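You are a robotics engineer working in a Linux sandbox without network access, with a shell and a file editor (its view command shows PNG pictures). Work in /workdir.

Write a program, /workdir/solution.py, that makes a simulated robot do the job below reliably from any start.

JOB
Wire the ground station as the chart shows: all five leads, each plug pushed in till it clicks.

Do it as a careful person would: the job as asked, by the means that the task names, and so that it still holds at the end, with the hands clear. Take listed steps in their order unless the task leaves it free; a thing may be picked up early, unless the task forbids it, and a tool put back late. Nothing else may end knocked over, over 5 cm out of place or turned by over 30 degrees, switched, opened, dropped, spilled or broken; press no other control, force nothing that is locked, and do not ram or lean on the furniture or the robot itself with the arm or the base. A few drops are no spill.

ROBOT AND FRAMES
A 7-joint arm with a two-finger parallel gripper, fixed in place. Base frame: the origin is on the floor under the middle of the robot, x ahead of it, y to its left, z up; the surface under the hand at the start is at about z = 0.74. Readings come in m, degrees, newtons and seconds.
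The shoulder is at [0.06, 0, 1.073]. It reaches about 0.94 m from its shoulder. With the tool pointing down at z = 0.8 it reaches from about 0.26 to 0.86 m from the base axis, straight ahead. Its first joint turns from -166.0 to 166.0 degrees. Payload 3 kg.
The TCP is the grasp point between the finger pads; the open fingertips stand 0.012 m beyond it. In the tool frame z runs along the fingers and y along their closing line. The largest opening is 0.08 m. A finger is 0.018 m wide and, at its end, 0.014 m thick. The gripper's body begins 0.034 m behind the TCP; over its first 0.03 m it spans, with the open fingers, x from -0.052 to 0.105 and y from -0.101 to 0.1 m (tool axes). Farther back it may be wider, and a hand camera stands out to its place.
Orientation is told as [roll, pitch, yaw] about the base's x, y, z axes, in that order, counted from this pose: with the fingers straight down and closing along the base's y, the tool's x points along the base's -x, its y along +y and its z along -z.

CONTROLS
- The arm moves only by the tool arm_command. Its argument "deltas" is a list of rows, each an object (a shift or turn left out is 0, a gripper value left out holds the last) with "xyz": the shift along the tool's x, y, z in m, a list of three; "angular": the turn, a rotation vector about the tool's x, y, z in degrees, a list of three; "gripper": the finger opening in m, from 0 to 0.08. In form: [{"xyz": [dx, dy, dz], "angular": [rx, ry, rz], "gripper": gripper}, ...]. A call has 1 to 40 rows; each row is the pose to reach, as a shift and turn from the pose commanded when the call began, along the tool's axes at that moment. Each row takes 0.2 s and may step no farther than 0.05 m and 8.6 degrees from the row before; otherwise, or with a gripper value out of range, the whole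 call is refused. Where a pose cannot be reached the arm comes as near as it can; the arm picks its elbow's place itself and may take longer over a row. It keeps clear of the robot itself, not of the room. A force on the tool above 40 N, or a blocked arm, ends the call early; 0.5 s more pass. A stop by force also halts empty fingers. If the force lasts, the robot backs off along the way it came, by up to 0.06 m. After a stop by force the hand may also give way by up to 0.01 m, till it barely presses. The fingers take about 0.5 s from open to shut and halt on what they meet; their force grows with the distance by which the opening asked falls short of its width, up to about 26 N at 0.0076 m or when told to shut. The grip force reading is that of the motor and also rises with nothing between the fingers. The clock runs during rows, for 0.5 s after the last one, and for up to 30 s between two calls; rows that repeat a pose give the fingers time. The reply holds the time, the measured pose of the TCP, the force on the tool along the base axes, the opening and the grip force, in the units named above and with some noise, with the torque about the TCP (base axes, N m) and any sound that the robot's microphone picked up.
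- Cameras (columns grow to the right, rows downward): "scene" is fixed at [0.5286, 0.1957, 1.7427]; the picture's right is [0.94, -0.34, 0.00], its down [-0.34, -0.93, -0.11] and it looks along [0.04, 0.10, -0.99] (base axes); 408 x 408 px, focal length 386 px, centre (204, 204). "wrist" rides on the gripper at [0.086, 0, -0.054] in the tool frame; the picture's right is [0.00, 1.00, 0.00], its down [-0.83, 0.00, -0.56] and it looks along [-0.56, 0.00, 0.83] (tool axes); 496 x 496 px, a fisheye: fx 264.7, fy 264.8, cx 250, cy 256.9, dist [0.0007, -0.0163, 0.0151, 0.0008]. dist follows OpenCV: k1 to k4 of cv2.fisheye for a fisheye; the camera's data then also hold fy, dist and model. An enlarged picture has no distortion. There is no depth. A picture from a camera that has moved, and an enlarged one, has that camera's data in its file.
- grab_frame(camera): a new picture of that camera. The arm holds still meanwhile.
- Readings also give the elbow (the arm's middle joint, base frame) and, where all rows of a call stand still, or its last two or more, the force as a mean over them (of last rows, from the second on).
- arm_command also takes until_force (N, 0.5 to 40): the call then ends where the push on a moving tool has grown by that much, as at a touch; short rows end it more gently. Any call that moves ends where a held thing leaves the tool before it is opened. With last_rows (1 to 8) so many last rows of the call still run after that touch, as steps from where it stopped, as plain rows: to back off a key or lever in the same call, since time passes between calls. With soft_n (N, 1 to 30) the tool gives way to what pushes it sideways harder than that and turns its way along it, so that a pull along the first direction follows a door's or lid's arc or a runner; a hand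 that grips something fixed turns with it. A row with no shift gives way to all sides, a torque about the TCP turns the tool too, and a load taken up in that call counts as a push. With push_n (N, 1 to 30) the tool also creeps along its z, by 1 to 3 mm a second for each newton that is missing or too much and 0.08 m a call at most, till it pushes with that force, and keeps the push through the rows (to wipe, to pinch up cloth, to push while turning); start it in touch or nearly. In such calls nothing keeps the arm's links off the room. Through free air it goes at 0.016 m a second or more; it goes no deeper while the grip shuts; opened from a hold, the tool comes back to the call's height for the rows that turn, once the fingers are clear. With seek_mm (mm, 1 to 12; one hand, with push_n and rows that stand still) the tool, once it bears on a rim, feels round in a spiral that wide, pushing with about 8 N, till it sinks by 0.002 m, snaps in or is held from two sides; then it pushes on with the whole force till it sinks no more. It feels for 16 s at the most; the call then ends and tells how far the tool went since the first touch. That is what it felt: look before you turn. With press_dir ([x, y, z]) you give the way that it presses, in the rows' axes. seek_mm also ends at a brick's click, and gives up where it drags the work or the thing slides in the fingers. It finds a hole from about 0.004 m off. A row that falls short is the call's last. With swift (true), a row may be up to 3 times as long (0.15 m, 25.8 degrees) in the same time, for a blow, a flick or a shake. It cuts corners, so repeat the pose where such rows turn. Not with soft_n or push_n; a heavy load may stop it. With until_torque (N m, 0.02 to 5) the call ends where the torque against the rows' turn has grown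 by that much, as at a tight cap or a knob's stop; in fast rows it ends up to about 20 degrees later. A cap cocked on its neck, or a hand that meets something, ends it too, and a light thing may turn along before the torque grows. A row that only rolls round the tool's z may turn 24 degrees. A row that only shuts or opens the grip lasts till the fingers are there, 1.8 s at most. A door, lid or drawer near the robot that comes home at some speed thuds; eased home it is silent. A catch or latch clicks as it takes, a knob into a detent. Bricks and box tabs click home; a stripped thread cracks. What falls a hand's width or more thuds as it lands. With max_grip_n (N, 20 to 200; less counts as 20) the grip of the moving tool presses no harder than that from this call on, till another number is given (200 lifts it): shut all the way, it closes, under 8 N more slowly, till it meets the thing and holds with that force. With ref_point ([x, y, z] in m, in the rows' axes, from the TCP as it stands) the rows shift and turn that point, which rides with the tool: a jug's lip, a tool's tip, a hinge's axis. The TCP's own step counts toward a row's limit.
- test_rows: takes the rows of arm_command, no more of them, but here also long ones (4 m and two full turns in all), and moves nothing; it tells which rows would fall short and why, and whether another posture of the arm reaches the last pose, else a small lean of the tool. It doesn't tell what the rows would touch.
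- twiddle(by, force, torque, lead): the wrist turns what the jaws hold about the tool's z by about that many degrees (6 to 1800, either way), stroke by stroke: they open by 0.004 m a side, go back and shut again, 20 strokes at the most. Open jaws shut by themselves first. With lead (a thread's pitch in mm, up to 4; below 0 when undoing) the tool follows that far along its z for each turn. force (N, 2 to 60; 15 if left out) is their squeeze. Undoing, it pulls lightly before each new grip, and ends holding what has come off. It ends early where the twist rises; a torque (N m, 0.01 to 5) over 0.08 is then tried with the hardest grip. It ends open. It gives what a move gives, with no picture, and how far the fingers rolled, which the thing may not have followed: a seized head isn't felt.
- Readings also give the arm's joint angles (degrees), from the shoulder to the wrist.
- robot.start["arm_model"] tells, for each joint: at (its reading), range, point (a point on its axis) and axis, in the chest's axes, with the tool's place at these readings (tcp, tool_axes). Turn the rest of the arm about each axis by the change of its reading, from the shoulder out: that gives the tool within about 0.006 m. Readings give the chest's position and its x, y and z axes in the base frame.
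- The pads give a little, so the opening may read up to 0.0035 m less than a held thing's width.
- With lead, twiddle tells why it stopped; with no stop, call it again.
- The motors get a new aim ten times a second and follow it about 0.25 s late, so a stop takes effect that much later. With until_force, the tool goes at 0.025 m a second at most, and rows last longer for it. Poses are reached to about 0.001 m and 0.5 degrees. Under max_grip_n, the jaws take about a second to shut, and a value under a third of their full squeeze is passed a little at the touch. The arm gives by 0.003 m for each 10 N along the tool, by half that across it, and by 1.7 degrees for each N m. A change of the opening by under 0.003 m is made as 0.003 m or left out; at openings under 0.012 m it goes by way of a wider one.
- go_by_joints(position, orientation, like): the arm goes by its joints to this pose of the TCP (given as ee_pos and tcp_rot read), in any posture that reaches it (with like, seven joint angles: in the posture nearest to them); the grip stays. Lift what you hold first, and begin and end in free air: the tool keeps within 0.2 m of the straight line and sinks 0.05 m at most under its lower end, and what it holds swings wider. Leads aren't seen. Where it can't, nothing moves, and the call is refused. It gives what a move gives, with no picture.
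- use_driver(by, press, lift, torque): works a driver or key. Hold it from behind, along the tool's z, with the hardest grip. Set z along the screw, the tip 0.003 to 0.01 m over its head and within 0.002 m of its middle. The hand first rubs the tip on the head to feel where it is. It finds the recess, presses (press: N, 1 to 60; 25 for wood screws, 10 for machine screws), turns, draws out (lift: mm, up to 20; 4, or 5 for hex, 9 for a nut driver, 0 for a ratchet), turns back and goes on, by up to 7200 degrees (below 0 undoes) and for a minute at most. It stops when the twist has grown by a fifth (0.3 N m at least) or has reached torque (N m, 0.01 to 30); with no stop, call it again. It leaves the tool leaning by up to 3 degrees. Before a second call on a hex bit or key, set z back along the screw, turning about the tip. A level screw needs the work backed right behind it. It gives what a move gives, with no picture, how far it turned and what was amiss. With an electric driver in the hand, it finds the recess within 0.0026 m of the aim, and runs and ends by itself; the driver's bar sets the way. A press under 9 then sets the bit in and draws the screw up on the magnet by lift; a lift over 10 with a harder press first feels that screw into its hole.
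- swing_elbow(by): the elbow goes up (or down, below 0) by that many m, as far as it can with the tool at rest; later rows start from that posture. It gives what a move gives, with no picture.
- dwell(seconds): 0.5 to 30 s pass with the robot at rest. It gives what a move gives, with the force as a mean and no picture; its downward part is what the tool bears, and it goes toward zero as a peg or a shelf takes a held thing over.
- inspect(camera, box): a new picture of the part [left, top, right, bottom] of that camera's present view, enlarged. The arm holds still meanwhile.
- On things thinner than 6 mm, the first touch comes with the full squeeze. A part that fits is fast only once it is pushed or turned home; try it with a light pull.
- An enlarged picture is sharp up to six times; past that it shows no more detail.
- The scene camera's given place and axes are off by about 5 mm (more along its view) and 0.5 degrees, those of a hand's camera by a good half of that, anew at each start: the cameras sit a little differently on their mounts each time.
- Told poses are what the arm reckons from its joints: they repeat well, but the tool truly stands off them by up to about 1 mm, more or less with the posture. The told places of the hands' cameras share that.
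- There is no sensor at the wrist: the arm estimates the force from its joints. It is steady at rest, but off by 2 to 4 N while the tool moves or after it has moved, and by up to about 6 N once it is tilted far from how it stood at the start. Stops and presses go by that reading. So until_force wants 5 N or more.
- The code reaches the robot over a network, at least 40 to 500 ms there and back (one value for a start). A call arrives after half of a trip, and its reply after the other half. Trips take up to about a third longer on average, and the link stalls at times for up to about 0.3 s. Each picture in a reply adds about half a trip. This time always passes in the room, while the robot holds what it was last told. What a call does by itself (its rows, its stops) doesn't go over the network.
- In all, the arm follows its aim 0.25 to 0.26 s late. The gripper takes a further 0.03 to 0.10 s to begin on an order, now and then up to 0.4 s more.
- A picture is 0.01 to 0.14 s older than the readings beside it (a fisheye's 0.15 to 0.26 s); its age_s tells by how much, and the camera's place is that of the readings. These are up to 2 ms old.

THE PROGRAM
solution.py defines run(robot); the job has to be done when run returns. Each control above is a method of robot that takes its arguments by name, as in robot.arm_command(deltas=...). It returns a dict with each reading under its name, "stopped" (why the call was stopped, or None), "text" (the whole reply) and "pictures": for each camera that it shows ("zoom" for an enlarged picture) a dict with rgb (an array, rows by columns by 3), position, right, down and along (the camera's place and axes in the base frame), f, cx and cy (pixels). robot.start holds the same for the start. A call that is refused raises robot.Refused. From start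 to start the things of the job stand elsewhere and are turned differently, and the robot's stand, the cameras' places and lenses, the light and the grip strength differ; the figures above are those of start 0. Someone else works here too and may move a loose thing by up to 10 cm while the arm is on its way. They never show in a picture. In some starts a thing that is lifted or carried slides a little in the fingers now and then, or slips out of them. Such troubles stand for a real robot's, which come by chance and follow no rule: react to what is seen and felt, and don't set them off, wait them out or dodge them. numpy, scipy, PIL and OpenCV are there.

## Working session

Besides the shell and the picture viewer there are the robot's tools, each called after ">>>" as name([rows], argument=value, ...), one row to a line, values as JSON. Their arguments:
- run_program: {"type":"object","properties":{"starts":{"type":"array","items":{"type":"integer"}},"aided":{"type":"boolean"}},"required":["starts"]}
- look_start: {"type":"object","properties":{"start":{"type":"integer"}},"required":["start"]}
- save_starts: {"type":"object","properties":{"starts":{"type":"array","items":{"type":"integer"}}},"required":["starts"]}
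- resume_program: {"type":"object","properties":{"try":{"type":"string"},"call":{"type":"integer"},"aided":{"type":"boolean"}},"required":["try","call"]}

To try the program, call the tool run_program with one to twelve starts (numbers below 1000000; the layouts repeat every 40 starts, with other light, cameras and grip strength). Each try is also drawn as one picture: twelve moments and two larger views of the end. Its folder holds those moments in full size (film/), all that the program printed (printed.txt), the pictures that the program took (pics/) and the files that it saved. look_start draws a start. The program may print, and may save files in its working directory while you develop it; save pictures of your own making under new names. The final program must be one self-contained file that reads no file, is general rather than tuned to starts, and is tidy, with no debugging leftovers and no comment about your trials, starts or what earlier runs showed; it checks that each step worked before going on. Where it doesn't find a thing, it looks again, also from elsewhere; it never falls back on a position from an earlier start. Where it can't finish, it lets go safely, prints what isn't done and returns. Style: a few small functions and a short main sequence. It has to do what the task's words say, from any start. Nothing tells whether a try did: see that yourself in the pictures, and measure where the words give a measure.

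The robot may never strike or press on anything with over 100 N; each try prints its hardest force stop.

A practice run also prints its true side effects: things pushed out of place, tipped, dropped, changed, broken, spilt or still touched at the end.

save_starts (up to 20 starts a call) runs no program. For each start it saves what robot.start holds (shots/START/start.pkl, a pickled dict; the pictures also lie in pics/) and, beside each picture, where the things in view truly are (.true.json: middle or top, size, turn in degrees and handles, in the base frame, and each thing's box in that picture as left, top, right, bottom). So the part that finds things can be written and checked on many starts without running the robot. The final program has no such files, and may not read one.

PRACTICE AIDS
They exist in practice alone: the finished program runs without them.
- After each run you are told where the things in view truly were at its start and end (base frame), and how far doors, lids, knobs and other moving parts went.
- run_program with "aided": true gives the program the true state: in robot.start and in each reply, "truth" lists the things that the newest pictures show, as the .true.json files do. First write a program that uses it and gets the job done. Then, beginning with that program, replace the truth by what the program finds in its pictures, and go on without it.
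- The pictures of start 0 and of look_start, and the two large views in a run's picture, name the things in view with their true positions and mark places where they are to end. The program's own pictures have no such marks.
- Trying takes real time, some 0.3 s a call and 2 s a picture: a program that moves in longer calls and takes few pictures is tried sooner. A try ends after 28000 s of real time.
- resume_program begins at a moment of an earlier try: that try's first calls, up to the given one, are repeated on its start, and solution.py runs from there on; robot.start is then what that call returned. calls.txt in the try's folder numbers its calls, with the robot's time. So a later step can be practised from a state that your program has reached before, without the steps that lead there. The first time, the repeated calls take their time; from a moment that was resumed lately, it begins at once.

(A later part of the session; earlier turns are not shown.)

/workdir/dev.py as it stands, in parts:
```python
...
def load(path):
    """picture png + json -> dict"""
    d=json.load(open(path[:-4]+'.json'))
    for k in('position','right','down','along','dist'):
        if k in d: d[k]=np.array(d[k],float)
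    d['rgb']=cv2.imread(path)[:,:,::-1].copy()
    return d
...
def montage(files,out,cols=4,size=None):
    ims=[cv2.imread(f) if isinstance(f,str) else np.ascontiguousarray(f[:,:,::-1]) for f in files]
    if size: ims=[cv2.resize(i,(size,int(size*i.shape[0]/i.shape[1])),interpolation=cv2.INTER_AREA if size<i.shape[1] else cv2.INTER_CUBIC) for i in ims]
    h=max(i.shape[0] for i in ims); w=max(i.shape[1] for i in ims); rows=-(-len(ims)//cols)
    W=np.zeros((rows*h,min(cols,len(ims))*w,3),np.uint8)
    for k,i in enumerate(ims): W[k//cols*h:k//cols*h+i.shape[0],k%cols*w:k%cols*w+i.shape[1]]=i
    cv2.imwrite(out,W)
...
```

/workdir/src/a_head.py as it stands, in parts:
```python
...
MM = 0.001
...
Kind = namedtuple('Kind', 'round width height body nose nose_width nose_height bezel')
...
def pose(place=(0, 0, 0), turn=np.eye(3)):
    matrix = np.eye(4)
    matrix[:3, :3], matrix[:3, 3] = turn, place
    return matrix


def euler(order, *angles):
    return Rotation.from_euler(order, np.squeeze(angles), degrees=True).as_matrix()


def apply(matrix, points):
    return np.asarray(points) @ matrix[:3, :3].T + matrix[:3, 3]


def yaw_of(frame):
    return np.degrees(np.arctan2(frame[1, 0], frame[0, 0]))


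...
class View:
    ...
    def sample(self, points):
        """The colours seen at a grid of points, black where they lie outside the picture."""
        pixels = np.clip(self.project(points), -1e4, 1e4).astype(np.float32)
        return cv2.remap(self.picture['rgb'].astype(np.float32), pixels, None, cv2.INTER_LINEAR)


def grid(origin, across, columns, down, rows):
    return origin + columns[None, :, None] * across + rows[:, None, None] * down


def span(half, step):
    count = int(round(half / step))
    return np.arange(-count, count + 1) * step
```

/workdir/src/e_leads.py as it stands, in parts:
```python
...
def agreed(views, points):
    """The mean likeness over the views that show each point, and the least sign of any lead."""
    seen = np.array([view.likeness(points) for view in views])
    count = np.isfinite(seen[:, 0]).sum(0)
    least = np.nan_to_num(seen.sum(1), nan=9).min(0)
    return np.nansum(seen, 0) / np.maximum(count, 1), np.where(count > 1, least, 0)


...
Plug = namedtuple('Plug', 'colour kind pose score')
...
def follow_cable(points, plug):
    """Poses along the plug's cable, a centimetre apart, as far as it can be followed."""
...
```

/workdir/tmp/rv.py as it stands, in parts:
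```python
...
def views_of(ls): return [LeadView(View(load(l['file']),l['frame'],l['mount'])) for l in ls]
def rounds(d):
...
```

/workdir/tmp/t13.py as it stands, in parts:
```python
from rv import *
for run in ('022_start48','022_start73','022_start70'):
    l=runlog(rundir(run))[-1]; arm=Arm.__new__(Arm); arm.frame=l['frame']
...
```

View /workdir/tmp/m.png

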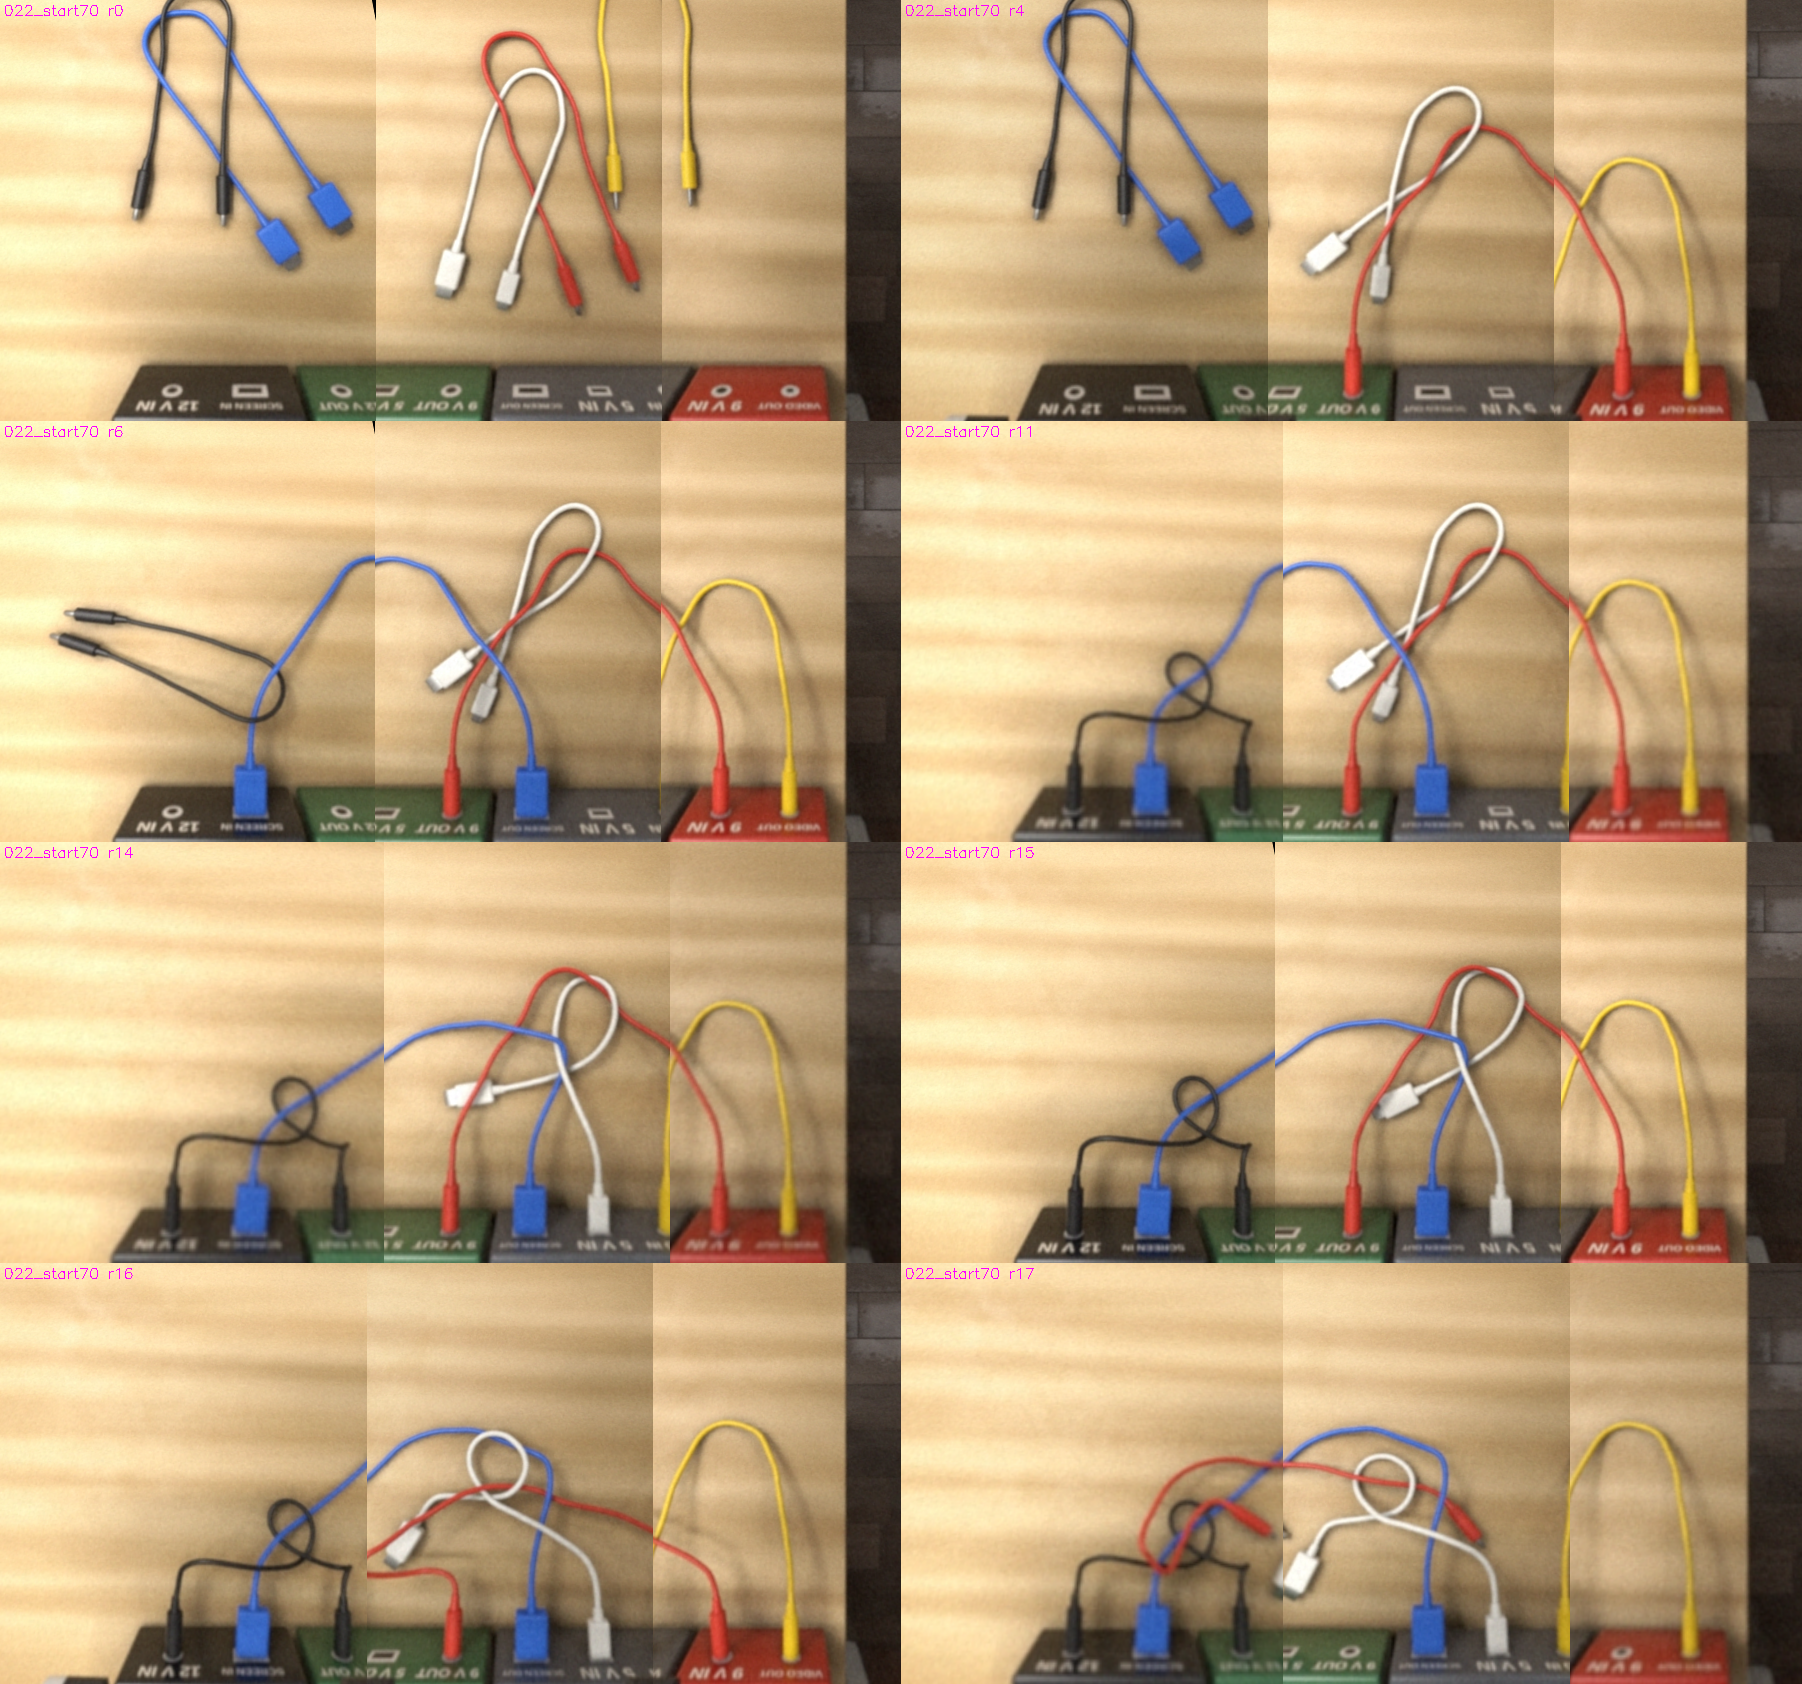

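```bash
cd /workdir; cat dev.py | head -60; cat > tmp/h1.py <<'E'
from rv import *
ims=[]
for run,ks in (('022_start48',(5,6,7,8,2,11)),('022_start73',(0,2)),('022_start79',(0,7,8,15,16)),('022_start70',(11,17,19,15,7))):
    R=rounds(run)
    for k in ks:
        l=R[k]['other'][0]; v=views_of([l])[0]
        im=cv2.resize(v.picture['rgb'],(300,300)); cv2.putText(im,run[-2:]+' r%d'%k,(3,15),0,0.5,(255,0,255),1); ims.append(im)
montage(ims,'tmp/m.png',6)
E
./py tmp/h1.py
```

```text
import json,pickle,glob,numpy as np,cv2
def load(path):
    """picture png + json -> dict"""
    d=json.load(open(path[:-4]+'.json'))
    for k in('position','right','down','along','dist'):
        if k in d: d[k]=np.array(d[k],float)
    d['rgb']=cv2.imread(path)[:,:,::-1].copy()
    return d
def start(s): return pickle.load(open(f'/workdir/shots/{s}/start.pkl','rb'))
def truth(s):
    T={}
    for c in('scene','wrist'):
        for t in json.load(open(f'/workdir/shots/{s}/pics/000_{c}.true.json'))['things']:
            T[(t['name'],tuple(t['centre']))]=t
    return list(T.values())
def axes(p): return np.array([p['right'],p['down'],p['along']])
def project(p,X):
    c=(np.asarray(X,float)-p['position'])@axes(p).T
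    if p.get('model')=='fisheye':
        r=np.hypot(c[...,0],c[...,1]); t=np.arctan2(r,c[...,2]); k=p['dist']
        td=t*(1+k[0]*t**2+k[1]*t**4+k[2]*t**6+k[3]*t**8); s=td/np.maximum(r,1e-9)
    else: s=1/c[...,2]
    return np.stack([p['cx']+p['f']*c[...,0]*s,p['cy']+p.get('fy',p['f'])*c[...,1]*s],-1)
def ray(p,uv):
    uv=np.asarray(uv,float)
    x=(uv[...,0]-p['cx'])/p['f']; y=(uv[...,1]-p['cy'])/p.get('fy',p['f'])
    if p.get('model')=='fisheye':
        td=np.hypot(x,y); t=td.copy(); k=p['dist']
        for _ in range(10): t=td/(1+k[0]*t**2+k[1]*t**4+k[2]*t**6+k[3]*t**8)
        s=np.sin(t)/np.maximum(td,1e-9); c=np.stack([x*s,y*s,np.cos(t)],-1)
    else:
        c=np.stack([x,y,np.ones_like(x)],-1); c/=np.linalg.norm(c,axis=-1,keepdims=True)
    return c@axes(p)
def onz(p,uv,z):
    d=ray(p,uv); return p['position']+d*((z-p['position'][2])/d[...,2])[...,None]
def save(path,rgb): cv2.imwrite(path,np.ascontiguousarray(rgb[:,:,::-1]))
def montage(files,out,cols=4,size=None):
    ims=[cv2.imread(f) if isinstance(f,str) else np.ascontiguousarray(f[:,:,::-1]) for f in files]
    if size: ims=[cv2.resize(i,(size,int(size*i.shape[0]/i.shape[1])),interpolation=cv2.INTER_AREA if size<i.shape[1] else cv2.INTER_CUBIC) for i in ims]
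    h=max(i.shape[0] for i in ims); w=max(i.shape[1] for i in ims); rows=-(-len(ims)//cols)
    W=np.zeros((rows*h,min(cols,len(ims))*w,3),np.uint8)
    for k,i in enumerate(ims): W[k//cols*h:k//cols*h+i.shape[0],k%cols*w:k%cols*w+i.shape[1]]=i
    cv2.imwrite(out,W)
from scipy.spatial.transform import Rotation as Rot
np.set_printoptions(suppress=True,linewidth=160,legacy='1.25')
def warp(p,c,a,b,w,h,res):
    X=c+(np.arange(w)-(w-1)/2)[None,:,None]*res*a+(np.arange(h)-(h-1)/2)[:,None,None]*res*b
    uv=project(p,X).astype(np.float32)
    return cv2.remap(p['rgb'],uv[...,0],uv[...,1],cv2.INTER_CUBIC)
def fix(p,x):
    A=axes(p); A2=Rot.from_rotvec(x[3:6]).as_matrix().T@A
    return dict(p,position=p['position']+x[:3]@A,right=A2[0],down=A2[1],along=A2[2])
import importlib.util,os
def lib(*names):
    g={}
    for n in names: exec(compile(open(f'/workdir/src/{n}.py').read(),n,'exec'),g)
    return g
def runlog(run):
    d=glob.glob(f'/workdir/runs/{int(run):03d}_*')[0] if str(run).isdigit() else run
    L=pickle.load(open(d+'/log.pkl','rb'))
```

View /workdir/tmp/m.png

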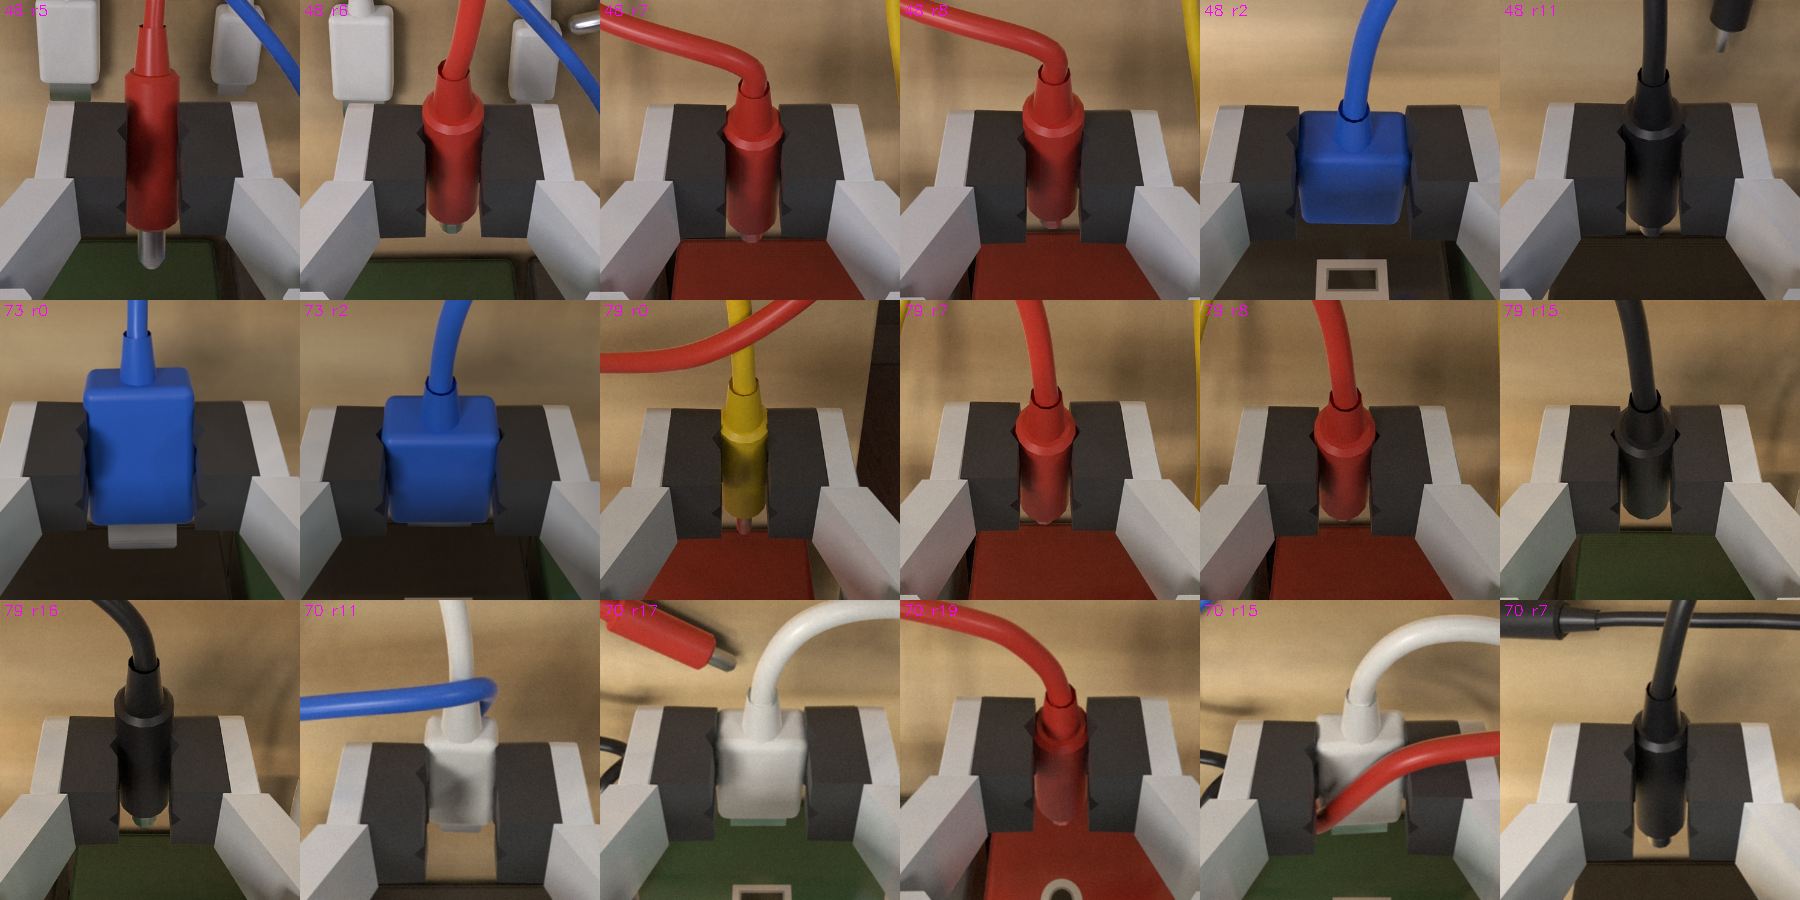

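```bash
cd /workdir; sed -n 38,48p runs/022_start48/calls.txt | cut -c1-400; head -20 runs/022_start48/printed.txt | cut -c1-250; ./py tmp/rv.py 022_start48 0 1
```

```text
38 53.0 s inspect
39 61.4 s arm_command
40 65.8 s arm_command
41 66.7 s arm_command
42 67.5 s arm_command
43 68.4 s arm_command
44 69.8 s arm_command
45 71.7 s arm_command
46 73.5 s arm_command
47 73.6 s inspect
48 75.3 s arm_command
   !! call 43 stopped in row 1: the force on the tool passed its limit at 40 N (the readings are from after the stop); the commanded pose is now the measured one [-1.5, 0.4, 0.4]
r0 n38 9 bla (482,-106,6) h26 s1.16 c0.2 a-3 | dz 0.5 gap 1.6 MISS | --
   !! reach 212 an: row 5 (row 5: the arm is stretched; short by 0.003 m and 0.0 degrees)
   !! reach 228 an: row 6 (row 6: the arm is stretched; short by 0.003 m and 0.0 degrees)
   !! reach 244 an: row 6 (row 6: the arm is stretched; short by 0.004 m and 0.0 degrees)
   !! reach 260 an: row 6 (row 6: the arm is stretched; short by 0.003 m and 0.0 degrees)
   !! reach 275 an: row 6 (row 6: the arm is stretched; short by 0.004 m and 0.0 degrees)
   !! reach 288 an: row 6 (row 6: the arm is stretched; short by 0.004 m and 0.0 degrees)
   !! reach 304 an: row 5 (row 5: the arm is stretched; short by 0.004 m and 0.0 degrees)
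r5 n186 5 red (163,-88,6) h-15 s1.27 c0.2 a-3 | dz 0.6 gap -1.3 | own 0.93 oth 0.00 hei -4.7 pit 13.0 dep -7.6 pus -0.56 dep -4.1 pus -1.6 dep -4.4 pus 1.9 dep -4.6 pus -0.64 dep -5.4 pus 0.85 dep -3.5 pus -1.00 dep -5.4 pus 2.3 dep -3.8 pus -0.93 de
   !! reach 372 an: row 3 (row 3: the arm is stretched; short by 0.001 m and 3.0 degrees)
   !! reach 374 an: row 2 (row 2: the arm is stretched; short by 0.004 m and 1.0 degrees)
   !! reach 383 an: row 3 (row 3: the arm is stretched; short by 0.001 m and 3.0 degrees)
   !! reach 388 an: row 2 (row 2: the arm is stretched; short by 0.004 m and 1.0 degrees)
   !! reach 397 an: row 3 (row 3: the arm is stretched; short by 0.002 m and 4.0 degrees)
   !! reach 400 an: row 2 (row 2: the arm is stretched; short by 0.003 m and 1.0 degrees)
   !! reach 409 an: row 3 (row 3: the arm is stretched; short by 0.0 m and 4.0 degrees)
   !! reach 414 an: row 2 (row 2: the arm is stretched; short by 0.003 m and 1.0 degrees)
   !! reach 421 an: row 3 (row 3: the arm is stretched; short by 0.001 m and 4.0 degrees)
   !! reach 425 an: row 1 (row 1: the arm is stretched; short by 0.004 m and 0.0 degrees)
```

View /workdir/tmp/m.png

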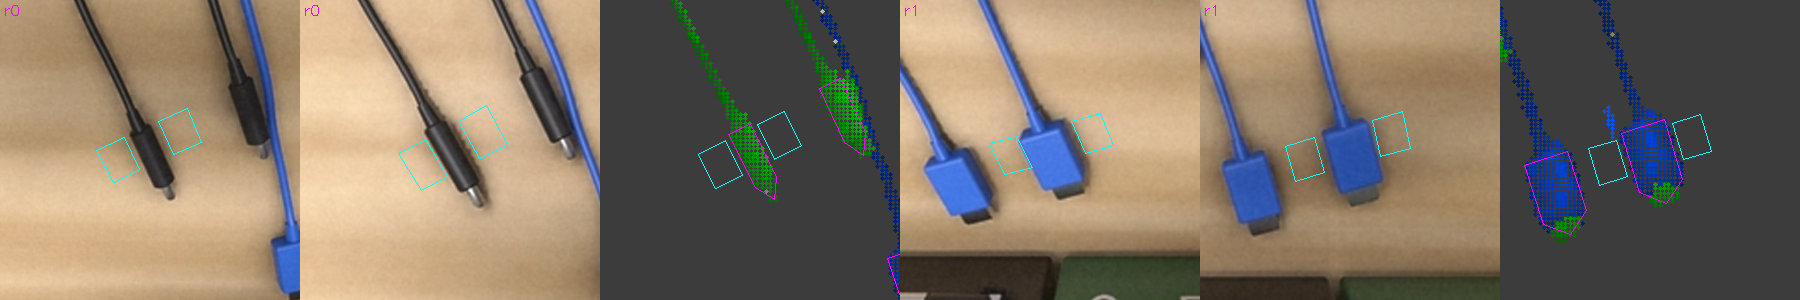

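```bash
cd /workdir; cat > tmp/t_dir.py <<'E'
from rv import *
for d in sorted(glob.glob('runs/02[12]_*')):
    S=pickle.load(open(d+'/scenes.pkl','rb'))
    for k,sc in enumerate(S):
        for col,kd,P,s in sc['plugs']:
            p=Plug(col,Kind(*kd),P,s); pts=sc['points'][sc['colours']==col].astype(float)
            f=len(follow_cable(pts,p)); q=p._replace(pose=P@pose((0,-4*MM,0),euler('z',180))); b=len(follow_cable(pts,q))
            if f<4 or b>=2: print(d[5:],k,col,(P[:3,3]*1e3).round(),round(yaw_of(P)),round(s,2),'fwd',f,'rev',b)
E
./py tmp/t_dir.py
cat > tmp/t_bac.py <<'E'
from rv import *
import collections
for d in sorted(glob.glob('runs/022_*')):
    S=pickle.load(open(d+'/scenes.pkl','rb'))
    for k,sc in enumerate(S):
        if 'grasp' not in sc: continue
        tool,entry,op=sc['grasp']
        col,kd,P,s=min(sc['plugs'],key=lambda p:np.linalg.norm(p[2][:3,3]-tool[:3,3])); kd=Kind(*kd)
        if np.linalg.norm((P-tool)[:2,3])>0.012: continue
        across, along, height = apply(np.linalg.inv(P), sc['points']).T
        tip = kd.body / 2 + kd.nose
        over = ((abs(across) < kd.width / 2 + 3 * MM) & (along < tip + 4 * MM) & (along > (entry - P)[:3, 3] @ P[:3, 1]) & (height > np.where(np.isin(sc['colours'], (col, 'white', 'black')), 15 * MM, 4 * MM)))
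        if over.sum()>=8: print(d[9:],k,col,{c:(int((sc['colours'][over]==c).sum()),np.percentile(height[over][sc['colours'][over]==c]*1e3,[10,90]).round().tolist(),np.percentile(along[over][sc['colours'][over]==c]*1e3,[10,90]).round().tolist()) for c in set(sc['colours'][over].tolist())})
E
./py tmp/t_bac.py
```

```text
021_start5 0 yellow [  56. -120.    5.] -16 1.26 fwd 2 rev 0
021_start77 4 white [ 238. -114.    8.] 22 0.94 fwd 1 rev 0
021_start77 4 blue [279. -56.   7.] -2 0.89 fwd 3 rev 0
021_start77 5 white [ 239. -113.    6.] 22 1.02 fwd 2 rev 0
022_start41 2 black [ 473. -121.    4.] 31 1.18 fwd 1 rev 0
022_start41 2 black [ 430. -144.    4.] 33 0.99 fwd 1 rev 0
022_start41 5 black [373. -64.   3.] 30 1.04 fwd 1 rev 0
022_start48 6 red [ 188. -105.    6.] -75 1.21 fwd 1 rev 0
022_start48 7 red [185. -96.   5.] -68 1.18 fwd 1 rev 0
022_start48 8 red [ 168. -106.    5.] -15 1.28 fwd 1 rev 0
022_start70 5 black [ 515. -131.    4.] -95 1.22 fwd 2 rev 0
022_start70 5 black [ 527. -110.    4.] -111 1.19 fwd 1 rev 0
022_start70 6 white [251. -92.   5.] -52 0.99 fwd 3 rev 0
022_start70 6 white [226. -68.   6.] -20 0.96 fwd 3 rev 0
022_start70 8 black [ 492. -100.    4.] -100 1.12 fwd 0 rev 0
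022_start70 18 red [321. -85.   6.] 55 1.18 fwd 2 rev 0
022_start73 2 black [ 377. -150.    2.] 12 1.03 fwd 1 rev 0
022_start79 2 black [ -91. -130.    5.] 90 1.03 fwd 3 rev 0
022_start79 5 black [ -65. -137.   16.] 90 1.03 fwd 1 rev 0
022_start79 6 black [ -55. -138.    6.] -77 0.99 fwd 0 rev 0
022_start79 7 black [ 321. -149.    6.] 156 0.78 fwd 1 rev 14
022_start79 8 black [ 321. -148.    6.] 157 0.82 fwd 1 rev 14
022_start79 9 black [ 321. -148.    5.] 154 0.87 fwd 1 rev 14
022_start79 10 blue [414. -64.   5.] 145 0.6 fwd 1 rev 11
022_start79 11 black [198. -51.   4.] -178 0.82 fwd 0 rev 6
start41 2 blue {'blue': (18, [15.0, 21.0], [-2.0, 6.0])}
start41 3 blue {'blue': (13, [17.0, 20.0], [-2.0, 4.0])}
start41 8 yellow {'yellow': (15, [18.0, 24.0], [-3.0, 4.0])}
start48 1 blue {'blue': (16, [17.0, 20.0], [-2.0, 3.0])}
start48 2 blue {'blue': (26, [17.0, 20.0], [-5.0, 3.0])}
start48 3 yellow {'yellow': (26, [16.0, 22.0], [-3.0, 5.0])}
start48 7 red {'blue': (62, [18.0, 27.0], [21.0, 26.0]), 'white': (3, [18.0, 27.0], [21.0, 21.0])}
start48 9 white {'white': (9, [18.0, 21.0], [-2.0, 3.0])}
start48 10 white {'blue': (82, [22.0, 31.0], [-1.0, 19.0]), 'white': (9, [16.0, 17.0], [-2.0, 6.0])}
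start48 13 black {'blue': (64, [10.0, 19.0], [13.0, 17.0]), 'black': (13, [16.0, 19.0], [-2.0, 10.0])}
start55 0 yellow {'yellow': (9, [18.0, 18.0], [-2.0, 4.0])}
start55 1 yellow {'yellow': (9, [18.0, 21.0], [-4.0, 4.0]), 'red': (25, [6.0, 11.0], [16.0, 26.0])}
start55 3 red {'yellow': (109, [26.0, 35.0], [-12.0, 15.0]), 'red': (26, [17.0, 20.0], [-11.0, 3.0])}
start55 7 black {'black': (11, [15.0, 19.0], [-3.0, 3.0])}
start55 8 blue {'blue': (29, [15.0, 19.0], [-11.0, 5.0])}
start55 9 blue {'blue': (168, [17.0, 23.0], [-15.0, 5.0]), 'white': (33, [26.0, 32.0], [12.0, 24.0])}
start70 1 yellow {'yellow': (15, [17.0, 37.0], [-5.0, 6.0])}
start70 4 blue {'blue': (47, [17.0, 21.0], [-2.0, 6.0])}
start70 5 blue {'blue': (54, [18.0, 21.0], [0.0, 13.0]), 'white': (1, [18.0, 18.0], [16.0, 16.0])}
start70 7 black {'black': (70, [16.0, 23.0], [-20.0, -2.0])}
start70 15 white {'white': (38, [17.0, 26.0], [-9.0, -0.0]), 'red': (27, [11.0, 14.0], [10.0, 23.0])}
start70 16 white {'white': (11, [17.0, 29.0], [-12.0, -1.0]), 'red': (89, [29.0, 40.0], [-11.0, 15.0])}
start70 19 red {'white': (153, [28.0, 39.0], [-5.0, 20.0])}
start73 0 blue {'blue': (10, [18.0, 18.0], [-2.0, 6.0])}
start73 4 black {'blue': (105, [8.0, 20.0], [1.0, 7.0]), 'black': (28, [17.0, 21.0], [-14.0, -1.0])}
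start79 0 yellow {'yellow': (36, [16.0, 22.0], [-3.0, 3.0]), 'black': (13, [31.0, 40.0], [13.0, 17.0])}
start79 4 blue {'blue': (8, [17.0, 17.0], [-1.0, 6.0])}
start79 6 red {'white': (18, [21.0, 25.0], [25.0, 27.0]), 'red': (15, [15.0, 18.0], [0.0, 6.0])}
start79 9 black {'blue': (9, [6.0, 6.0], [-19.0, -3.0]), 'black': (133, [15.0, 24.0], [-9.0, 10.0])}
start79 10 blue {'blue': (12, [18.0, 18.0], [-5.0, 3.0])}
start79 13 black {'black': (16, [18.0, 37.0], [-17.0, 7.0]), 'white': (2, [25.0, 34.0], [16.0, 19.0]), 'red': (29, [14.0, 20.0], [-7.0, -4.0]), 'blue': (79, [27.0, 35.0], [-1.0, 21.0])}
start79 15 black {'black': (17, [17.0, 20.0], [-2.0, 8.0]), 'red': (7, [8.0, 14.0], [26.0, 27.0]), 'blue': (47, [26.0, 35.0], [16.0, 26.0])}
start79 16 black {'black': (9, [15.0, 18.0], [1.0, 7.0])}
```

```bash
cd /workdir; cat > tmp/t_fl.py <<'E'
from rv import *
ims=[]
for k in (2,5,6):
    V=views_of(rounds('022_start79')[k]['scan'])
    field = grid(np.array([0.3, -0.15, 0]), X, span(0.38, MM), Y, span(0.15, MM))
    m=agreed(V,field)[0][4]
    dark = (m > 0.5) & (field[..., 1] < -0.012)
    floor = ndimage.maximum_filter(ndimage.minimum_filter(dark, 33), 75)
    im=np.dstack([m*255,m*255,floor*255]).astype(np.uint8)[:,:300]; ims.append(im)
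    v=min(V,key=lambda v:v.eye[0]); ims.append(v.sample(field).astype(np.uint8)[:,:300])
montage(ims,'tmp/m.png',6)
E
./py tmp/t_fl.py
```

```text
(no output)
```

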